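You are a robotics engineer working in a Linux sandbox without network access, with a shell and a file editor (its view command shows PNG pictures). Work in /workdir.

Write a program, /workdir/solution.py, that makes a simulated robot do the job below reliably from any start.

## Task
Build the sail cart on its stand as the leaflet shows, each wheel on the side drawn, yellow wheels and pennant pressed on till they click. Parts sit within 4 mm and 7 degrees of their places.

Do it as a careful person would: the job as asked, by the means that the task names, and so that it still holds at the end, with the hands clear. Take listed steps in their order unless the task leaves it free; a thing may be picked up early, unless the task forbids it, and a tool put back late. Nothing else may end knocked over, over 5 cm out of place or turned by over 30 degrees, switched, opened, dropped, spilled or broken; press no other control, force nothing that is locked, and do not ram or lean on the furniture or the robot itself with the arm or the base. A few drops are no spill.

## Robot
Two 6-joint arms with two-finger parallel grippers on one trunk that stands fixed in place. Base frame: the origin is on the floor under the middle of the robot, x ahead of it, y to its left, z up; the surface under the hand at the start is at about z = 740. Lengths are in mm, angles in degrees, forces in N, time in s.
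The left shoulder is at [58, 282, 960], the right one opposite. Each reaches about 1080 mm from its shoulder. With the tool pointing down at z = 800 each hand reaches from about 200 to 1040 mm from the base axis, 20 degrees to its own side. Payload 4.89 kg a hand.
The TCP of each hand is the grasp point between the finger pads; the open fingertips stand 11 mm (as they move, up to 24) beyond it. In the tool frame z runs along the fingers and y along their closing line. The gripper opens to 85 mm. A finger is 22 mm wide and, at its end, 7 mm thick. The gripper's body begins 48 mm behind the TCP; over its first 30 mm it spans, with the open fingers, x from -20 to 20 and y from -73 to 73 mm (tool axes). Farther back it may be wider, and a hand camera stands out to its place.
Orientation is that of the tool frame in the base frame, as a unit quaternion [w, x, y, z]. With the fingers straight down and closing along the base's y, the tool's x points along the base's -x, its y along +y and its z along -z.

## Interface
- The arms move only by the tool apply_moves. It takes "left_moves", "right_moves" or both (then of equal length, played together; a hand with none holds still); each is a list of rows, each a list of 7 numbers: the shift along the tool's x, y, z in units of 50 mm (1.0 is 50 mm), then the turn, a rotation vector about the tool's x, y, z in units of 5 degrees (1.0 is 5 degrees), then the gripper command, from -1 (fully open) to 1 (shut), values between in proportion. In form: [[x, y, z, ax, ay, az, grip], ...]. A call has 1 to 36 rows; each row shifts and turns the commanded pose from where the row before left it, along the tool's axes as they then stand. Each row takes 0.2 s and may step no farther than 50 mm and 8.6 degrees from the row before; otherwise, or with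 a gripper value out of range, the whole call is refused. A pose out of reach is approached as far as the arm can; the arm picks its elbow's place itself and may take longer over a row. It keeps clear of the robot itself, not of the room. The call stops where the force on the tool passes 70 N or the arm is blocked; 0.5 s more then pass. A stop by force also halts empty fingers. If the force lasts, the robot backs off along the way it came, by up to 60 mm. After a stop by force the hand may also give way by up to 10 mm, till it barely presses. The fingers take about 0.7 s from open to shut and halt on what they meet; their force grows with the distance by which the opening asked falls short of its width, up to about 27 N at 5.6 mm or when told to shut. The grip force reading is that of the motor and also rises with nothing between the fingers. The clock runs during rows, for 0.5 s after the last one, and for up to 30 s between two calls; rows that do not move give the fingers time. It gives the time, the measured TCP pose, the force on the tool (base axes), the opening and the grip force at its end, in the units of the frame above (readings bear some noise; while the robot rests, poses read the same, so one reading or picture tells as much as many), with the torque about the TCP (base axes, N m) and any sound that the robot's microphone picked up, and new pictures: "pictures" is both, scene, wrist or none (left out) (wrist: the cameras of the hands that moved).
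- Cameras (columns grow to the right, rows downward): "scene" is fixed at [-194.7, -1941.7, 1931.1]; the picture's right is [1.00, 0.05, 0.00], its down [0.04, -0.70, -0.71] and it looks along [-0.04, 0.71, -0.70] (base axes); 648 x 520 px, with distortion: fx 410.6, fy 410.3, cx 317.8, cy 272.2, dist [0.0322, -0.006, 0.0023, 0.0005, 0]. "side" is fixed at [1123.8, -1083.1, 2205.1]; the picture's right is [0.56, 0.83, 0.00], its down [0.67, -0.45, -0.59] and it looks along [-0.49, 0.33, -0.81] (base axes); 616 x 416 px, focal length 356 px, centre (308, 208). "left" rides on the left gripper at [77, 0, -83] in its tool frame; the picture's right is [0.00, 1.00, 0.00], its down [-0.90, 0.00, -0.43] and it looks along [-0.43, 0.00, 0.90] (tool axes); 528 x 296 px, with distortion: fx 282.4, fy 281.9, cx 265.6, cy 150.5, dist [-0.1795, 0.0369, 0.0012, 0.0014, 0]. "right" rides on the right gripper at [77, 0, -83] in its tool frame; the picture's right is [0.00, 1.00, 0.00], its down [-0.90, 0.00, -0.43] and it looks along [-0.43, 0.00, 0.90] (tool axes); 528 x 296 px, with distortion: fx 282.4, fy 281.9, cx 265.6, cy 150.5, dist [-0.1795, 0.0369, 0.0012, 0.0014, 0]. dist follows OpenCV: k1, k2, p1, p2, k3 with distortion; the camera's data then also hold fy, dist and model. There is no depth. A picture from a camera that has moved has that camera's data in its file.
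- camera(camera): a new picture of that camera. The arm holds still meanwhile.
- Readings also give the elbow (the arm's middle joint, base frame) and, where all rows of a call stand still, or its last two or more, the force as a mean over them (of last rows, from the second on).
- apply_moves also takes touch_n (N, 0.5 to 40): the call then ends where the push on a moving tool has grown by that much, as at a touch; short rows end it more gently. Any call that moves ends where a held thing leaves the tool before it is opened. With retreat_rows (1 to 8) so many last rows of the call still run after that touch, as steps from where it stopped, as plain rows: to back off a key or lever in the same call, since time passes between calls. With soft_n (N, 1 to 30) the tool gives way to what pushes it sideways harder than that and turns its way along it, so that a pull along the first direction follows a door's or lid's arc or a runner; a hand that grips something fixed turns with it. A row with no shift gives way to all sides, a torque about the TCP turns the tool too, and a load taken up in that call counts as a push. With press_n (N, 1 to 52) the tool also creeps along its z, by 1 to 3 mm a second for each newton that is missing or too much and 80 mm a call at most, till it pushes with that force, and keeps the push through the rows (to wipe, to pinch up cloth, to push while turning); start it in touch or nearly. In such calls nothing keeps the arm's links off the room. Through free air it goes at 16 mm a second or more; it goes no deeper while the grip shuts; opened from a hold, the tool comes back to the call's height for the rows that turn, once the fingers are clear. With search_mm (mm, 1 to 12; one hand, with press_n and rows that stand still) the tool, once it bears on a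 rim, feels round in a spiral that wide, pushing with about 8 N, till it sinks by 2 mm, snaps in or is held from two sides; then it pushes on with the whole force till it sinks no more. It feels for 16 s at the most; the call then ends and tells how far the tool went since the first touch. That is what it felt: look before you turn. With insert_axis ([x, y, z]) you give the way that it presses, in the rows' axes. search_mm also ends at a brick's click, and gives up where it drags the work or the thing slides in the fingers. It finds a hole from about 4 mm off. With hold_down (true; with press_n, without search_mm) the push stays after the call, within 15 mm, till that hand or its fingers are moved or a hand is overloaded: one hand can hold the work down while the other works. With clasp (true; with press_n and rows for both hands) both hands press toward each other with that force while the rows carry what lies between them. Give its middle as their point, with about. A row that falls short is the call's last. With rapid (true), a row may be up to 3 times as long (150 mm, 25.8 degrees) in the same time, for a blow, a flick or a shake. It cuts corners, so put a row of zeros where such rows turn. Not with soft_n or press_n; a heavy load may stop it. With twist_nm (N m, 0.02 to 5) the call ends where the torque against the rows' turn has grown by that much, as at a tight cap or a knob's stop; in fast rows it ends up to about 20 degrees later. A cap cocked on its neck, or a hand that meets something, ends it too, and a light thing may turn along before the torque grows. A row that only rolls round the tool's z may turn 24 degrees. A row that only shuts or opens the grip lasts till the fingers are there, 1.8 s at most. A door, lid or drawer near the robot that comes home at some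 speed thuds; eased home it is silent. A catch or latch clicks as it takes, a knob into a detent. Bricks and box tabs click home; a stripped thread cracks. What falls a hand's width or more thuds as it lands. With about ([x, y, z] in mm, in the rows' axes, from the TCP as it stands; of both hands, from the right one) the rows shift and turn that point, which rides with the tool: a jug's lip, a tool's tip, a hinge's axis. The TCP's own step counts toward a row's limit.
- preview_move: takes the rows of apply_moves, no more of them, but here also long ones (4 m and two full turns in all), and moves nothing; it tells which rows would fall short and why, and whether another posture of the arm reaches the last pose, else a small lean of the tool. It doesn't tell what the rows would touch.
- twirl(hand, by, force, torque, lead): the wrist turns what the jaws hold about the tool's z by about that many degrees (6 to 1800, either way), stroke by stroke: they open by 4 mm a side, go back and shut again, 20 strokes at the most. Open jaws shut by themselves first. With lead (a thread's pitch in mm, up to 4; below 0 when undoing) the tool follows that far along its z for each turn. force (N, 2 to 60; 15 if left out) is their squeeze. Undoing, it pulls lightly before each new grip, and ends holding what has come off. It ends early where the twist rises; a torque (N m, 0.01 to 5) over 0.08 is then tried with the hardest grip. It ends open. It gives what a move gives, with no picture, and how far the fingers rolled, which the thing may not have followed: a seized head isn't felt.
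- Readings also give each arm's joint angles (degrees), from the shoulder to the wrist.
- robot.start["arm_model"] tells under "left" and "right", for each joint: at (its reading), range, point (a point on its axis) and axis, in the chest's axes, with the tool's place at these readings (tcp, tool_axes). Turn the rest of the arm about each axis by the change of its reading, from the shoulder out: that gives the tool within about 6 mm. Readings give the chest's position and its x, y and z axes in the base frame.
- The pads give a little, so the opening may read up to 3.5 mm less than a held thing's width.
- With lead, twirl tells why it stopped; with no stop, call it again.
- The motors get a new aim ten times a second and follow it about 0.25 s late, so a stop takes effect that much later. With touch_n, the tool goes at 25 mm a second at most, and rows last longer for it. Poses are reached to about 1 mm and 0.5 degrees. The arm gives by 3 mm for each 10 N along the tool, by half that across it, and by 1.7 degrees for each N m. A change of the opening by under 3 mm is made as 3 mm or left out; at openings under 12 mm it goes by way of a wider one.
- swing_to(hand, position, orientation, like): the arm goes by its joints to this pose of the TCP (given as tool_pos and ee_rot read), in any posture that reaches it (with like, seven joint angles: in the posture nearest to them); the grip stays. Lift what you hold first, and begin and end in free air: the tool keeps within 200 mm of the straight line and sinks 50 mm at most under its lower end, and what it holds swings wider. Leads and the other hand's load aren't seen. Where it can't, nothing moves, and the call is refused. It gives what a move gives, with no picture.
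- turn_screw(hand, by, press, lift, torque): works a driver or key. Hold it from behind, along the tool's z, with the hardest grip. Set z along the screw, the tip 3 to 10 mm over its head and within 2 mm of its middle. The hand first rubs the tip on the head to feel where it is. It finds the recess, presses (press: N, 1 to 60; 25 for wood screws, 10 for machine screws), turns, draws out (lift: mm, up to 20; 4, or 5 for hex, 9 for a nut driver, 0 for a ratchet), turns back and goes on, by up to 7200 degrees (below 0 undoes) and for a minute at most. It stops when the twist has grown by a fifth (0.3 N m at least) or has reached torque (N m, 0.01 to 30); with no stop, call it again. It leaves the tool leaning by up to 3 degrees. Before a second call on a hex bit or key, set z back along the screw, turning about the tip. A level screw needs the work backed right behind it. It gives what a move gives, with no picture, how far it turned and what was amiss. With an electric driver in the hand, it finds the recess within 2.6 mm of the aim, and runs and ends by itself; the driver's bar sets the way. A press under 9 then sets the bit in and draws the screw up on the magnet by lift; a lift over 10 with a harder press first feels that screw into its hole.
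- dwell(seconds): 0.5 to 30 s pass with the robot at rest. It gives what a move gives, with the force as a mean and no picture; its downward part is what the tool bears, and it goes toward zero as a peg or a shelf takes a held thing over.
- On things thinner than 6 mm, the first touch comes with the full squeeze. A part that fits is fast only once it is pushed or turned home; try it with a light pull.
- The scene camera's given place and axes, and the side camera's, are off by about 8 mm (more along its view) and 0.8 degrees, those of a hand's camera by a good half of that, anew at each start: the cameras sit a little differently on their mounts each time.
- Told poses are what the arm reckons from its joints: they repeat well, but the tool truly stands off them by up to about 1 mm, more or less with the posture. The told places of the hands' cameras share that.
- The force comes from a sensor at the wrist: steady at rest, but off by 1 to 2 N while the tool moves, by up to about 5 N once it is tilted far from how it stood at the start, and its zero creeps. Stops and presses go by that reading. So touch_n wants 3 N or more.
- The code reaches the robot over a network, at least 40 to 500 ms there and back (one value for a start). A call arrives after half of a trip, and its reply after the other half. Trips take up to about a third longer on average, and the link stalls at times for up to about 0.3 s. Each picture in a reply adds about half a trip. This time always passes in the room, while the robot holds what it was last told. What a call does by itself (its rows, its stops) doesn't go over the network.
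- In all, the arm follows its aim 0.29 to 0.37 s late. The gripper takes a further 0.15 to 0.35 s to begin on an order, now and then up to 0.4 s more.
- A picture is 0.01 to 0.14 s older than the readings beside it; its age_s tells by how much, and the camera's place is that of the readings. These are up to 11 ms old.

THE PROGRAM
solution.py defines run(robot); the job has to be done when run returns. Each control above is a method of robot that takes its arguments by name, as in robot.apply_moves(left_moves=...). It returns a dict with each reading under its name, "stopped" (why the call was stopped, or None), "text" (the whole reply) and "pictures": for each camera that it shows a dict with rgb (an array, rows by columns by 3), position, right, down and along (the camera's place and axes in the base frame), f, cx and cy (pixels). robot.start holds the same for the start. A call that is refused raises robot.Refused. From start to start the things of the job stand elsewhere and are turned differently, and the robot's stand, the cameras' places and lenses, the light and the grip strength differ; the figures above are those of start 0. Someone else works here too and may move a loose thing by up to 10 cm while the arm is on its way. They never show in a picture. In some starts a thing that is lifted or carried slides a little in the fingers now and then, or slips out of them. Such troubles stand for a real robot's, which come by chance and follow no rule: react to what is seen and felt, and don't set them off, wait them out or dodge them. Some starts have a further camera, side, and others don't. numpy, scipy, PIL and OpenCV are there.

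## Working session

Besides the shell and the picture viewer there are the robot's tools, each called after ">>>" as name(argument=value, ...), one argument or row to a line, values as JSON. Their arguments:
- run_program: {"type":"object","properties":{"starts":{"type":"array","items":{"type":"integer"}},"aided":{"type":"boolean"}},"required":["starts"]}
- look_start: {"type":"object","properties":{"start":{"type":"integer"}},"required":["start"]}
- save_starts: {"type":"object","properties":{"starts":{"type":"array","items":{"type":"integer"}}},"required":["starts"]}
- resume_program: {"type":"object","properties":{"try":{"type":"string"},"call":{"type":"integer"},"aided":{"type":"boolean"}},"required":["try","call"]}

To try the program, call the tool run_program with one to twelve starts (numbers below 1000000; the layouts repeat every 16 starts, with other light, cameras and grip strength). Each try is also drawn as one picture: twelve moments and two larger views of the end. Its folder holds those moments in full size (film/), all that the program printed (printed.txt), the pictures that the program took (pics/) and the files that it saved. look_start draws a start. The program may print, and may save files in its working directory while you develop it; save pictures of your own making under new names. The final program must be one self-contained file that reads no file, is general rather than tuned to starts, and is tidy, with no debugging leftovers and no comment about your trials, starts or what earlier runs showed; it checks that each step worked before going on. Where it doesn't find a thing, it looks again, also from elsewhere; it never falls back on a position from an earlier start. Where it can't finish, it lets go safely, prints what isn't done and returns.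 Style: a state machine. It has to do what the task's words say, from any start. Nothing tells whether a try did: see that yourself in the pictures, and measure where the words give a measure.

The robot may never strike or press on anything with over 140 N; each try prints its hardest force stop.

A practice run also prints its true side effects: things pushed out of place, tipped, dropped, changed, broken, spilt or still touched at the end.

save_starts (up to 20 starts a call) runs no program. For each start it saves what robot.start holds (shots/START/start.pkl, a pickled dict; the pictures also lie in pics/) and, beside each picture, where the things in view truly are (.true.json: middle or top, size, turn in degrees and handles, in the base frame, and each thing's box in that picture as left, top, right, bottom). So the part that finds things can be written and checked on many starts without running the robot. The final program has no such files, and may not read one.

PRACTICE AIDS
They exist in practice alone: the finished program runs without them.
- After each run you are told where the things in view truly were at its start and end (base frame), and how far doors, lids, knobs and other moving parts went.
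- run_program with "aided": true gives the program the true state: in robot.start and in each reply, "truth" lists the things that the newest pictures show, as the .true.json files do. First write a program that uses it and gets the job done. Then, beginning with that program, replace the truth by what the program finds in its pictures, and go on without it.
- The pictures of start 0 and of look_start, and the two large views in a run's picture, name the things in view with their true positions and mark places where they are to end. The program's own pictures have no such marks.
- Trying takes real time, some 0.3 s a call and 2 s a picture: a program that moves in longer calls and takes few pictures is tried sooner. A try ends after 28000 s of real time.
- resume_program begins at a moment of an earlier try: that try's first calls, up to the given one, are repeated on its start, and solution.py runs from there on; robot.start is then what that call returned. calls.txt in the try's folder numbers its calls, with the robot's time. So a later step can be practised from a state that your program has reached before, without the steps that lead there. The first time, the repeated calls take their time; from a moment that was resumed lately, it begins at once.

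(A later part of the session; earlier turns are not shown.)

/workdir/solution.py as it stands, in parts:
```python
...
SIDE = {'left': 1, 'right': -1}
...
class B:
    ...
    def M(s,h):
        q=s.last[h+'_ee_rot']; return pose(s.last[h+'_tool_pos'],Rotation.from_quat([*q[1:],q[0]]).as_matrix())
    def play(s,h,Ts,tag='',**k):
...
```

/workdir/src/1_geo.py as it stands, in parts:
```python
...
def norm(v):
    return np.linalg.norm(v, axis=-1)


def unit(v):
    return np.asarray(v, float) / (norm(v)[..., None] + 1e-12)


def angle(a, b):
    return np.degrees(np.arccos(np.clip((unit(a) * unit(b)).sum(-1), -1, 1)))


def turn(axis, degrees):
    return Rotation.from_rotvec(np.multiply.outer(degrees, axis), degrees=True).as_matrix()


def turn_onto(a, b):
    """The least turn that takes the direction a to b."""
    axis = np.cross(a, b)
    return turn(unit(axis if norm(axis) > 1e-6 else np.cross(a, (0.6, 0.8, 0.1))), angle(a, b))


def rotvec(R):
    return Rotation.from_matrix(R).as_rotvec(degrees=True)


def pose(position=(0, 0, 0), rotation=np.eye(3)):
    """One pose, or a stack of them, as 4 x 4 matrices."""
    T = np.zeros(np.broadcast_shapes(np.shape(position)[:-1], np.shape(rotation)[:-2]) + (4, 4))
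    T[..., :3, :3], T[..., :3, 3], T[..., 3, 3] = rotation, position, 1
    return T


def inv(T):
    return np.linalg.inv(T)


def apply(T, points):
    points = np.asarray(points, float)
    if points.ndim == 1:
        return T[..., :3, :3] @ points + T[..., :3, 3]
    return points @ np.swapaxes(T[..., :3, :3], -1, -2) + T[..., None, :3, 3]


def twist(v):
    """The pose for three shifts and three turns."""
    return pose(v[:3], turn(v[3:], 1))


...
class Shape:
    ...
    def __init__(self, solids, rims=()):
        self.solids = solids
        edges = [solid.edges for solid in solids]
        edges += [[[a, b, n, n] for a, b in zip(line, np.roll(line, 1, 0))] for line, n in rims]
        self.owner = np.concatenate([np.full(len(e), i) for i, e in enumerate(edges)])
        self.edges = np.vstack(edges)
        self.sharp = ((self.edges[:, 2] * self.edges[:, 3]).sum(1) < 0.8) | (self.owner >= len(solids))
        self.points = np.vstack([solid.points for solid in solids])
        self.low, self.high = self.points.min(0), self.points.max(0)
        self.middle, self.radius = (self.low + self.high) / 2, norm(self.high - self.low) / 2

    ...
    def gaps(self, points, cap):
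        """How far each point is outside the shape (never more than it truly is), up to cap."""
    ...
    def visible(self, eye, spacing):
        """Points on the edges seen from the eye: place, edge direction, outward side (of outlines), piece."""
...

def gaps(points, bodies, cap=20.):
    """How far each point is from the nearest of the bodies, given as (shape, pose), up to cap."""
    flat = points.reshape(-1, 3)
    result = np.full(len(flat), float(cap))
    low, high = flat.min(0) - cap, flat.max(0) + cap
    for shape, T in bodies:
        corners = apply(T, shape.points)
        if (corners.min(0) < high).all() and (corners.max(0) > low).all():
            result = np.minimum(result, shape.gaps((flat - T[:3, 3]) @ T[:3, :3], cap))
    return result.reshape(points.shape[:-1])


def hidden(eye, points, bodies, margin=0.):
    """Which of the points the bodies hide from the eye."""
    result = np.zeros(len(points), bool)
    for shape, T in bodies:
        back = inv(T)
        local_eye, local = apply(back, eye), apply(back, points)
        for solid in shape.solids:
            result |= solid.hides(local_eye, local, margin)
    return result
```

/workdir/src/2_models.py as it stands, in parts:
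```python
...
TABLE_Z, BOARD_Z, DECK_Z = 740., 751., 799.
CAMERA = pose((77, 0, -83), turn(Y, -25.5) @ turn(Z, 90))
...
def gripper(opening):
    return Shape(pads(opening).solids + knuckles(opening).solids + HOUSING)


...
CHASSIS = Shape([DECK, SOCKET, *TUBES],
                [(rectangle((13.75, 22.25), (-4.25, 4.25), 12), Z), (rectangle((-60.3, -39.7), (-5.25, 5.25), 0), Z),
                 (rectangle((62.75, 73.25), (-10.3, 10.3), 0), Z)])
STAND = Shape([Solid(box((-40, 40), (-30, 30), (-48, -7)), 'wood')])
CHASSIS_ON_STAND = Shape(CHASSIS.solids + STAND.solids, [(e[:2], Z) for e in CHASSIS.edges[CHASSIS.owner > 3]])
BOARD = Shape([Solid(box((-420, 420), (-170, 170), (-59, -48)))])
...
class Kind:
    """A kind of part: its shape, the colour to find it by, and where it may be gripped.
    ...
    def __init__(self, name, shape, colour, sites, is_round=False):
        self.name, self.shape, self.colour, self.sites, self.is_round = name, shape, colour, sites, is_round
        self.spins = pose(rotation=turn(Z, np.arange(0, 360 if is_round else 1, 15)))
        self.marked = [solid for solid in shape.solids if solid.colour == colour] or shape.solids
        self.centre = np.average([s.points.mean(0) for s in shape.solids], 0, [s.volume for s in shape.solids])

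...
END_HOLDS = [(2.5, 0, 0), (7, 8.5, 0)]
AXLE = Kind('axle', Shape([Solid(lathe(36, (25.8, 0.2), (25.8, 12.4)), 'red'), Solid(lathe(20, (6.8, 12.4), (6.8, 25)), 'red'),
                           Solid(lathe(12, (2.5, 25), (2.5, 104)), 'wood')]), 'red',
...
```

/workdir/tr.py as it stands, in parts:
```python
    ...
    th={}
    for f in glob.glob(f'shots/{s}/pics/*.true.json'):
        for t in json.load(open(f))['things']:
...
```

```bash
cd /workdir; python3 - <<'E'
import re
s=open('src/1_geo.py').read()
s=s.replace('''        self.solids = solids
        edges =''','''        self.solids, self.rims = solids, rims
        self.middles, self.radii = np.array([s.middle for s in solids]), np.array([s.radius for s in solids])
        edges =''')
old=s[s.index('def gaps(points, bodies'):s.index('def hidden(')]
new='''def gaps(points, bodies, cap=20.):
    """How far each point is from the nearest of the bodies, given as (shape, pose), up to cap."""
    flat = points.reshape(-1, 3)
    result = np.full(len(flat), float(cap))
    for shape, T in bodies:
        result = np.minimum(result, shape.gaps((flat - T[:3, 3]) @ T[:3, :3], cap))
    return result.reshape(points.shape[:-1])


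def clearance(shape, poses, bodies, cap=6.):
    """The least gap, up to cap, between the bodies and a shape at each of its poses; coarse pieces count as nearer."""
    least = np.full(len(poses), float(cap))
    for body, T in bodies:
        local = inv(T) @ poses
        middles = apply(local, shape.middles)
        near = norm(np.maximum(np.maximum(body.low - middles, middles - body.high), 0)) < shape.radii + cap + 6
        for i in np.flatnonzero(near.any(0)):
            solid, which = shape.solids[i], near[:, i] & (least > -3)
            points, allowance = apply(local[which], solid.cloud), (solid.grain - 3) / 1.5
            gap = body.gaps(points.reshape(-1, 3), cap + allowance).reshape(points.shape[:2]).min(1) - allowance
            least[which] = np.minimum(least[which], gap)
    return least


'''
s=s.replace(old,new)
open('src/1_geo.py','w').write(s)
s=open('src/2_models.py').read()
s=s.replace("[(e[:2], Z) for e in CHASSIS.edges[CHASSIS.owner > 3]])","CHASSIS.rims)")
s=s.replace("""        self.marked = [solid for solid in shape.solids if solid.colour == colour] or shape.solids
""","""        self.colours = sorted({solid.colour for solid in shape.solids} - {None})
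""")
s=s.replace("""AXLE = Kind(""","""CART = Kind('chassis', CHASSIS_ON_STAND, 'wood', [])
AXLE = Kind(""")
open('src/2_models.py','w').write(s)
E
cat > src/4_vision.py <<'E'


# ---------------------------------------------------------------- pictures, and fitting the models to them

BOARD_RGB = np.array([92., 103., 112.])
HUES = {'red': (358, 12, 0.33), 'orange': (23, 9, 0.5), 'brown': (16, 11, 0.25), 'wood': (39, 12, 0.17),
        'timber': (29, 23, 0.17), 'yellow': (50, 8, 0.55), 'green': (132, 22, 0.25), 'teal': (172, 16, 0.35),
        'blue': (219, 14, 0.42), 'purple': (266, 20, 0.25)}
CANVAS = np.array([660, 372])
FREE, RESTING = (15, 15, 15, 20, 20, 20), (15, 15, 0.8, 1.5, 1.5, 20)


class Unknown:
    """A pose to be estimated: a guess, changed by three shifts and three turns in a frame, each with a spread."""

    def __init__(self, guess, spread, frame=None):
        self.frame = guess if frame is None else frame
        self.rest, self.spread, self.change = inv(self.frame) @ guess, np.array(spread, float), np.zeros(6)

    @property
    def value(self):
        return self.frame @ twist(self.change) @ self.rest


class Camera:
    """What is learnt about a hand's camera: how it sits on the hand, and its colour cast."""

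    def __init__(self):
        self.mount, self.gain = Unknown(CAMERA, (6, 6, 6, 1, 1, 1)), None


class Picture:
    """A hand camera's picture, freed of distortion. hands lists the grippers as they stood, as (shape, pose)."""

    def __init__(self, data, camera, hands):
        self.camera, self.hands, self.masks = camera, hands, {}
        axes = Rotation.from_matrix(np.array([data['right'], data['down'], data['along']]).T).as_matrix()
        self.tool = pose(data['position'], axes) @ inv(CAMERA)
        self.slip = Unknown(np.eye(4), (0.25, 0.25, 0.25, 0.04, 0.04, 0.04))
        self.f = data['f']
        lens = np.array([[self.f, 0, data['cx']], [0, data.get('fy', self.f), data['cy']], [0, 0, 1]])
        ideal = np.array([[self.f, 0, CANVAS[0] / 2], [0, self.f, CANVAS[1] / 2], [0, 0, 1]])
        u, v = cv2.initUndistortRectifyMap(lens, np.array(data.get('dist', np.zeros(5))), None, ideal, CANVAS, cv2.CV_32FC1)
        height, width = data['rgb'].shape[:2]
        self.framed = (u > 1) & (u < width - 2) & (v > 1) & (v < height - 2)
        rgb = cv2.remap(data['rgb'].astype(np.float32), u, v, cv2.INTER_CUBIC, borderMode=cv2.BORDER_REPLICATE)
        if camera.gain is None:
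            camera.gain = 128 / np.median(rgb[self.framed], 0)
        self.rgb = cv2.GaussianBlur(rgb * camera.gain.astype(np.float32), (0, 0), 0.6)

    @property
    def view(self):
        return self.tool @ self.slip.value @ self.camera.mount.value

    @property
    def eye(self):
        return self.view[:3, 3]

    def project(self, points):
        local = apply(inv(self.view), points)
        return local[..., :2] / np.maximum(local[..., 2:], 1) * self.f + CANVAS / 2

    def ray(self, pixel):
        return unit(self.view[:3, :3] @ np.append((pixel - CANVAS / 2) / self.f, 1))

    def on_level(self, pixel, z):
        ray = self.ray(pixel)
        return self.eye + ray * (z - self.eye[2]) / min(ray[2], -0.05)

    def shows(self, points, bodies=(), margin=0.):
        """Which of the points are in the picture and hidden by neither a hand nor one of the bodies."""
        u, v = np.clip(self.project(points), 0, CANVAS - 1).astype(int).T
        framed = self.framed[v, u] & (u > 0) & (v > 0) & (u < CANVAS[0] - 1) & (v < CANVAS[1] - 1)
        return framed & ~hidden(self.eye, points, self.hands, margin + 0.5) & ~hidden(self.eye, points, bodies, margin)

    def cover(self, bodies, chosen=lambda solid, distance: True):
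        """The pixels that the bodies' chosen pieces take up."""
        mask, back = np.zeros(CANVAS[::-1], np.uint8), inv(self.view)
        for shape, T in bodies:
            for solid in shape.solids:
                local = apply(back @ T, solid.points)
                if local[:, 2].min() > 5 and chosen(solid, norm(local.mean(0))):
                    fill(mask, local[:, :2] / local[:, 2:] * self.f + CANVAS / 2, 1)
        return mask

    @cached_property
    def open(self):
        """The pixels that show the room rather than a hand."""
        return self.framed & (cv2.dilate(self.cover(self.hands), np.ones((3, 3))) == 0)

    def likeness(self, colour):
        """From 0 to 1, how well each pixel has the colour."""
        if colour not in self.masks:
            hue, saturation, value = cv2.split(cv2.cvtColor(np.maximum(self.rgb, 1), cv2.COLOR_RGB2HSV))
            if colour == 'white':
                size = (CANVAS / 6).astype(int)
                ground = cv2.medianBlur(cv2.resize(np.clip(value * 0.7, 0, 255).astype(np.uint8), size), 17)
                ground = cv2.resize(ground, CANVAS) / np.float32(0.7) + 1
                lighter = (value / ground - 1) / np.where(ground > 150, 0.1, 0.35)
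                terms = [2 * lighter - 1.5, (0.16 - saturation) / 0.06 + 0.5]
            else:
                middle, tolerance, least = HUES[colour]
                terms = [(tolerance - np.abs((hue - middle + 180) % 360 - 180)) / 5 + 0.5, (saturation - least) / 0.1 + 0.5]
            self.masks[colour] = np.clip(np.minimum(*terms), 0, 1).astype(np.float32)
        return self.masks[colour]

    def edges(self, shape, T, bodies, reach):
        """Points on the shape's edges, the edges' normals in the picture, where they show within reach, and if they do."""
        points, along, outward, owner = shape.visible(apply(inv(T), self.eye), 2.5 / self.f)
        points = apply(T, points)
        keep = self.shows(points, bodies, 0.2) if len(points) else np.zeros(0, bool)
        points, along, outward, owner = points[keep], along[keep] @ T[:3, :3].T, outward[keep] @ T[:3, :3].T, owner[keep]
        pixels = self.project(points)
        if not len(points):
            return points, pixels, pixels, keep[keep]
        tangent = unit(self.project(points + along * 0.01) - pixels)
        normal = tangent[:, ::-1] * (-1, 1)
        normal *= np.where(((self.project(points + outward * 0.01) - pixels) * normal).sum(1) < 0, -1, 1)[:, None]
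        steps = np.arange(-reach - 2, reach + 2.01, 0.5)
        lines = pixels[:, None] + steps[:, None] * normal[:, None]

        def profile(image, which=slice(None)):
            maps = [(lines[which] + k * tangent[which, None]).astype(np.float32) for k in (-1, 0, 1)]
            return sum(cv2.remap(image, m[..., 0], m[..., 1], cv2.INTER_CUBIC) for m in maps) / 3

        colours = profile(self.rgb)
        slope = norm(colours[:, 4:-2] - colours[:, 2:-4])
        score = np.sqrt(slope) * np.exp(-0.5 * (steps[3:-3] / (0.7 * reach)) ** 2)
        for i, solid in enumerate(shape.solids):
            which = (owner == i) & (norm(outward) > 0)
            if solid.colour in HUES and which.any():
                like = np.clip(profile(self.likeness(solid.colour), which), 0, 1)
                score[which] *= (0.15 + like[:, :-6]) * (1.4 - like[:, 6:])
        peaks = (slope[:, 1:-1] >= slope[:, :-2]) & (slope[:, 1:-1] > slope[:, 2:]) & (slope[:, 1:-1] > 5)
        best = (score[:, 1:-1] * peaks).argmax(1) + 1
        a, b, c = (slope[np.arange(len(best)), best + k] for k in (-1, 0, 1))
        offset = steps[best + 3] + np.clip(0.25 * (a - c) / (a - 2 * b + c - 1e-6), -0.5, 0.5)
        return points, normal, pixels + offset[:, None] * normal, peaks.any(1)


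def fill(mask, corners, value):
    hull = cv2.convexHull(np.clip(corners * 16, -1e5, 1e5).astype(np.int32))
    cv2.fillConvexPoly(mask, hull, value, shift=4)


def fit(pictures, things, bodies=(), reaches=(6, 4, 2.5, 1.5, 1.5), mounts=False):
    """Fits things, given as (shape, Unknown), to the pictures' edges; gives the share of each one's edges that agree."""
    unknowns = [u for _, u in things] + [p.slip for p in pictures] + [p.camera.mount for p in pictures if mounts]
    unknowns = list(dict.fromkeys(unknowns))
    columns = {u: slice(6 * i, 6 * i + 6) for i, u in enumerate(unknowns)}
    prior = np.concatenate([u.spread for u in unknowns]) ** -2.
    for picture in pictures:
        picture.slip.change = np.zeros(6)
    for reach in reaches:
        rows, errors, agree, seen = [], [], np.zeros(len(things)), np.full(len(things), 1e-6)
        placed = [(shape, u.value) for shape, u in things]
        for picture in pictures:
            for i, (shape, u) in enumerate(things):
                points, normal, found, ok = picture.edges(*placed[i], [*bodies, *placed[:i], *placed[i + 1:]], reach)
                points, normal, found = points[ok], normal[ok], found[ok]
                pixels = picture.project(points)
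                pull = np.stack([((picture.project(points + 0.01 * axis) - pixels) * normal).sum(1) / 0.01 for axis in (X, Y, Z)], 1)
                J = np.zeros((len(points), len(prior)))
                for v, frame, sign in [(u, u.frame, 1), (picture.slip, picture.tool, -1), (picture.camera.mount, picture.tool @ CAMERA, -1)]:
                    if v in columns:
                        lever = np.radians(np.cross(points - apply(frame, v.change[:3]), pull))
                        J[:, columns[v]] = sign * np.c_[pull @ frame[:3, :3], lever @ frame[:3, :3]]
                rows.append(J)
                errors.append(((pixels - found) * normal).sum(1))
                agree[i] += np.exp(-0.5 * (errors[-1] / 0.8) ** 2).sum()
                seen[i] += len(ok)
        J, error = np.vstack(rows), np.concatenate(errors)
        change, step = np.concatenate([u.change for u in unknowns]), np.zeros(len(prior))
        for scale in np.linspace(0.5, 0.2, 6) * reach:
            weight = 1 / (1 + ((error + J @ step) / scale) ** 2) / max(0.6, 0.3 * reach) ** 2
            step = -np.linalg.solve(J.T @ (J * weight[:, None]) + np.diag(prior), J.T @ (weight * error) + prior * change)
        for u in unknowns:
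            u.change = u.change + step[columns[u]]
    return agree / seen


class Window:
    """A small piece of a picture round a place, with the evidence for and against a kind's colours."""

    def __init__(self, picture, kind, place, search, bodies):
        self.picture, self.kind, distance = picture, kind, norm(place - picture.eye)
        pixel = picture.project(place)
        pixels_per_mm = picture.f / distance * (1 + (norm(pixel - CANVAS / 2) / picture.f) ** 2)
        radius = (kind.shape.radius + norm(kind.centre - kind.shape.middle)) * pixels_per_mm * 1.1
        self.scale = min((12 + 5 * np.sqrt(kind.shape.radius)) / radius, 1.5)
        self.half, self.pad = int(radius * self.scale) + 2, int(search * pixels_per_mm * self.scale) + 1
        self.corner = pixel - (self.half + self.pad) / self.scale
        covered = picture.cover(bodies, lambda solid, far: far < distance or solid.colour in kind.colours)
        known = (picture.open & (covered == 0)).astype(np.float32)
        warp, size = np.c_[np.eye(2), -self.corner] * self.scale, (2 * (self.half + self.pad) + 1,) * 2
        self.known = cv2.warpAffine(known, warp, size)
        self.evidence = np.dstack([cv2.warpAffine((2 * picture.likeness(c) - 1) * known, warp, size) for c in kind.colours])

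    def draw(self, T, pad):
        """The kind's colours at this pose, in a window with this much padding."""
        kind, size = self.kind, 2 * (self.half + pad) + 1
        labels = np.zeros((size, size), np.uint8)
        pixels = (self.picture.project(apply(T, kind.shape.points)) - self.corner) * self.scale + pad - self.pad
        corners = np.split(pixels, np.cumsum([len(solid.points) for solid in kind.shape.solids]))
        heights = [solid.heights(apply(inv(T), self.picture.eye)).max() for solid in kind.shape.solids]
        for i in np.argsort(heights)[::-1]:
            colour = kind.shape.solids[i].colour
            fill(labels, corners[i], kind.colours.index(colour) + 1 if colour else 0)
        return (labels[..., None] == np.arange(1, len(kind.colours) + 1)).astype(np.float32)

    def slide(self, T):
        """The best overlap as the drawing slides over the window, and the ray to the part's centre there."""
        _, score, _, at = cv2.minMaxLoc(cv2.matchTemplate(self.evidence, self.draw(T, 0), cv2.TM_CCORR))
        pixel = self.picture.project(apply(T, self.kind.centre)) + (np.array(at) - self.pad) / self.scale
        return score, self.picture.ray(pixel)

    def overlap(self, T):
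        """The areas where the drawing and the colours agree, that either takes up, and of the whole drawing."""
        drawn = self.draw(T, self.pad)
        halo = cv2.dilate(drawn, np.ones((9, 9))).reshape(drawn.shape) - drawn
        present = (self.evidence + self.known[..., None]) / 2
        return np.array([(drawn * present).sum(), (drawn * self.known[..., None] + halo * present).sum(), drawn.sum()])


def agreement(windows, T):
    """From 0 to 1, how well the colours bear out a pose."""
    shared, either, drawn = sum(window.overlap(T) for window in windows)
    return shared / max(either, 0.3 * drawn, 1)


def attitudes(kind, ups):
    """Rotations with each of these directions up, turned every way."""
    yaws = np.arange(0, 360, 6 if kind.shape.radius > 80 and len(ups) < 40 else 15 if len(ups) < 40 else 24)
    return np.vstack([turn(Z, yaws[:1] if kind.is_round and abs(up[2]) > 0.99 else yaws) @ turn_onto(up, Z) for up in ups])


def all_ups(kind):
    k = np.arange(90) + 0.5
    z, around = (np.cos(np.radians(np.arange(0, 181, 4.5))), 0) if kind.is_round else (1 - k / 45, 2.39996 * k)
    return np.c_[np.sqrt(1 - z * z) * np.cos(around), np.sqrt(1 - z * z) * np.sin(around), z]


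def candidates(kind, windows, place, rotations, floor, count):
    """The few poses whose colours fit best; with a floor's height, the part is taken to rest on it."""
    heights = (kind.centre - kind.shape.points) @ rotations[:, 2].T
    centres = np.tile(place, (len(rotations), 1))
    if floor is not None:
        centres[:, 2] = floor + heights.max(0)
    poses = pose(centres - rotations @ kind.centre, rotations)
    first = [windows[0].slide(T) for T in pose(place - rotations @ kind.centre, rotations)]
    scored = []
    for i in np.argsort([-score for score, _ in first])[:12 * count]:
        level = np.diag([0.001, 0.001, 0.001 if floor is None else 3])
        A, b = level.copy(), level @ centres[i]
        for window in windows:
            ray = window.slide(pose(place - rotations[i] @ kind.centre, rotations[i]))[1]
            across = np.eye(3) - np.outer(ray, ray)
            A, b = A + across, b + across @ window.picture.eye
        poses[i, :3, 3] += np.linalg.solve(A, b) - centres[i]
        scored.append((-agreement(windows, poses[i]), i))
    chosen = []
    for _, i in sorted(scored):
        axes = slice(2, 3) if kind.is_round else slice(0, 3)
        if all(angle(rotations[i].T[axes], T[:3, :3].T[axes]).max() > 25 for T in chosen):
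            chosen.append(poses[i])
    return chosen[:count]


def refine(kind, pictures, windows, T, spread, bodies):
    """A pose fitted to the edges from a rough one, and its merit from 0 to 1."""
    unknown = Unknown(T, spread, pose(apply(T, kind.centre)))
    reach = float(np.clip(round(0.2 * kind.shape.radius * pictures[0].f / norm(T[:3, 3] - pictures[0].eye)), 3, 10))
    edges = fit(pictures, [(kind.shape, unknown)], bodies, (reach, reach, 4, 3, 2, 1.5, 1.5))[0]
    return (edges + agreement(windows, unknown.value)) / 2, unknown.value


def recognise(kind, pictures, place, bodies, floor, search=25):
    """The merit and the pose of a part that lies near the place, resting on the floor's height or any other way."""
    best = 0, None
    for ups, level, spread in (kind.rests, floor, RESTING), (all_ups(kind), None, FREE):
        windows = [Window(picture, kind, place, search, bodies) for picture in pictures]
        for T in candidates(kind, windows, place, attitudes(kind, ups), level, 4):
            merit, T = refine(kind, pictures, windows, T, spread, bodies)
            merit += 0.02 * (level is not None) + 0.02 * (T[2, 2] > 0.7)
            if merit > best[0]:
                best = merit, T
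        if best[0] > 0.82:
            break
        place = place if best[0] < 0.4 else apply(best[1], kind.centre)
    return best


def blobs(picture, colour, ignore):
    """The middle pixel and the area of each patch of a colour, leaving out the pixels to ignore."""
    mask = ((picture.likeness(colour) > 0.5) & picture.open & (ignore == 0)).astype(np.uint8)
    _, _, stats, middles = cv2.connectedComponentsWithStats(cv2.morphologyEx(mask, cv2.MORPH_CLOSE, np.ones((5, 5))))
    return [(middle, area) for middle, area in zip(middles[1:], stats[1:, cv2.CC_STAT_AREA]) if area > 12]
E
cat > build.sh <<'E'
#!/bin/sh
# sh build.sh [dev [extra.py]] : concatenates the sources into solution.py and lib.py (for offline tests)
cd /workdir
cat src/[1-9]_*.py > lib.py
if [ "$1" = dev ]; then cat lib.py src/hooks.py $2 > solution.py; elif [ "$1" = final ]; then cp lib.py solution.py; fi
E
cat > dv.py <<'E'
# offline helpers
from lib import *
import pickle,json,glob,time
np.set_printoptions(precision=2,suppress=True,linewidth=200)
def truth(s):
    th={}
    for f in glob.glob(f'shots/{s}/pics/*.true.json'):
        for t in json.load(open(f))['things']: th[(t['name'],tuple(t['centre']))]=t
    return list(th.values())
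def rd(r,h):
    q=r[h+'_ee_rot']; return pose(r[h+'_tool_pos'],Rotation.from_quat([*q[1:],q[0]]).as_matrix())
def draw(p,items,centre=None,half=60,size=400,gamma=0.8,flip=True):
    if centre is None: o=np.zeros(2); sc=size/CANVAS[0]; wh=(size,int(CANVAS[1]*sc))
    else: o=p.project(np.array(centre,float))-half; sc=size/(2*half); wh=(size,size)
    im=cv2.warpAffine(p.rgb,np.c_[np.eye(2),-o]*sc,wh,flags=cv2.INTER_CUBIC)
    im=np.ascontiguousarray((np.clip(im/255,0,1)**gamma*255).astype('uint8'))
    for sh,T in items:
        P=sh.visible(apply(inv(T),p.eye),max(2.,5/sc)/282)[0]; W=apply(T,P)
        if not len(W): continue
        W=W[p.shows(W,[i for i in items if i[1] is not T],-0.3)]
        for u in (p.project(W)-o)*sc:
            if abs(u).max()<5000: cv2.circle(im,(int(u[0]*16),int(u[1]*16)),14,(255,0,255),-1,cv2.LINE_AA,4)
    return np.ascontiguousarray(im[::-1,::-1]) if flip else im
def label(im,t):
    cv2.putText(im,t,(3,14),0,0.45,(0,0,0),3); cv2.putText(im,t,(3,14),0,0.45,(255,255,0),1); return im
def tile(ims,cols,out='v/a.png'):
    h=max(i.shape[0] for i in ims);w=max(i.shape[1] for i in ims)
    M=np.zeros((h*((len(ims)+cols-1)//cols),w*cols,3),'uint8')
    for k,i in enumerate(ims): M[k//cols*h:k//cols*h+i.shape[0],k%cols*w:k%cols*w+i.shape[1]]=i
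    cv2.imwrite(out,M[:,:,::-1])
E
sh build.sh; cat > t2.py <<'E'
from dv import *
ims=[]
for s in range(16):
    d=pickle.load(open(f'shots/{s}/start.pkl','rb'))
    hands=[(gripper(85),rd(d,h)) for h in SIDE]
    P=[Picture(d['pictures'][h],Camera(),hands) for h in SIDE]
    t0=time.time(); res=[]
    for p in P:
        for mid,area in sorted(blobs(p,'wood',np.zeros(CANVAS[::-1])),key=lambda b:-b[1])[:3]:
            place=p.on_level(mid,790)
            if area*(norm(place-p.eye)/p.f)**2<2500: continue
            w=[Window(p,CART,place,60,[])]
            for T in candidates(CART,w,place,attitudes(CART,[Z]),BOARD_Z,2):
                res.append((*refine(CART,[p],w,T,(15,15,3,1,1,10),[]),p))
    res.sort(key=lambda r:-r[0])
    tr=[t['centre'] for t in truth(s) if t['name']=='cart chassis'][0]
    print(s,round(time.time()-t0,1),[(round(float(m),2),(T[:3,3]-tr-(0,0,6)).round().tolist(),round(rotvec(T[:3,:3])[2])) for m,T,p in res[:4]])
    m,T,p=res[0]; ims.append(label(draw(p,[(CART.shape,T)],T[:3,3],110,300),str(s)))
tile(ims,6)
E
python3 t2.py
```

```text
0 3.5 [(0.9, [-2.0, 0.0, 4.0], -90), (0.86, [-1.0, -1.0, 2.0], -91), (0.75, [-2.0, 1.0, 3.0], 90), (0.73, [-1.0, -1.0, 2.0], 89)]
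1 2.9 [(0.91, [0.0, 5.0, 6.0], -90), (0.88, [-5.0, -5.0, -1.0], -91), (0.75, [1.0, 6.0, 5.0], 90), (0.63, [-5.0, -39.0, -0.0], 90)]
2 3.0 [(0.78, [-4.0, -3.0, -0.0], -90), (0.73, [-2.0, 3.0, -6.0], -90), (0.68, [-4.0, -3.0, -0.0], 90), (0.63, [-2.0, 2.0, -6.0], 90)]
3 2.4 [(0.85, [-0.0, 5.0, 1.0], -90), (0.85, [-0.0, 5.0, 1.0], -90), (0.85, [-0.0, 5.0, 1.0], -90), (0.74, [-2.0, 2.0, -2.0], -91)]
4 3.0 [(0.88, [1.0, -7.0, 3.0], -91), (0.87, [1.0, 1.0, 7.0], -90), (0.72, [1.0, 1.0, 7.0], 90), (0.61, [0.0, -43.0, 2.0], 90)]
5 1.9 [(0.87, [-1.0, 3.0, 4.0], -90), (0.85, [-0.0, -7.0, 2.0], -90), (0.71, [-1.0, -6.0, 3.0], 90), (0.56, [-5.0, 11.0, -2.0], 68)]
6 2.5 [(0.88, [-3.0, -2.0, -4.0], -90), (0.77, [4.0, 7.0, 1.0], -89), (0.68, [4.0, 7.0, 2.0], 90), (0.67, [-4.0, -36.0, -3.0], 90)]
7 2.4 [(0.87, [-6.0, -3.0, 1.0], -91), (0.84, [1.0, 3.0, 4.0], -91), (0.72, [2.0, 5.0, 3.0], 89), (0.7, [-6.0, -41.0, -1.0], 90)]
8 3.1 [(0.9, [-1.0, 1.0, -7.0], -90), (0.87, [-2.0, -4.0, -4.0], -90), (0.76, [-1.0, 1.0, -7.0], 90), (0.71, [-2.0, -3.0, -3.0], 90)]
9 2.6 [(0.87, [3.0, -1.0, -4.0], -89), (0.86, [6.0, 4.0, 3.0], -90), (0.79, [2.0, -1.0, -3.0], 91), (0.72, [6.0, 4.0, 2.0], 90)]
10 1.2 [(0.86, [3.0, -4.0, -4.0], -90), (0.83, [3.0, -5.0, -3.0], -90), (0.7, [2.0, -4.0, -2.0], 90), (0.7, [3.0, -4.0, -4.0], 90)]
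11 2.5 [(0.84, [-1.0, 5.0, -1.0], -89), (0.81, [-1.0, 5.0, -1.0], 91), (0.76, [-5.0, 8.0, -7.0], -89), (0.69, [-5.0, 8.0, -7.0], 91)]
12 1.7 [(0.89, [7.0, -2.0, 2.0], -89), (0.84, [3.0, 2.0, -1.0], -90), (0.74, [7.0, -3.0, 1.0], 91), (0.63, [3.0, 37.0, 2.0], 90)]
13 3.0 [(0.88, [-4.0, -5.0, -2.0], -90), (0.86, [1.0, -3.0, 3.0], -90), (0.72, [1.0, -3.0, 3.0], 90), (0.72, [-4.0, -4.0, -3.0], 90)]
14 2.5 [(0.87, [-7.0, -0.0, 3.0], -90), (0.8, [-6.0, -6.0, 1.0], -90), (0.8, [-6.0, -6.0, 1.0], -90), (0.74, [-8.0, 0.0, 4.0], 90)]
15 2.5 [(0.9, [7.0, -6.0, -5.0], -90), (0.82, [-10.0, 1.0, 9.0], -90), (0.75, [7.0, -7.0, -5.0], 90), (0.68, [-10.0, 1.0, 9.0], 90)]
```

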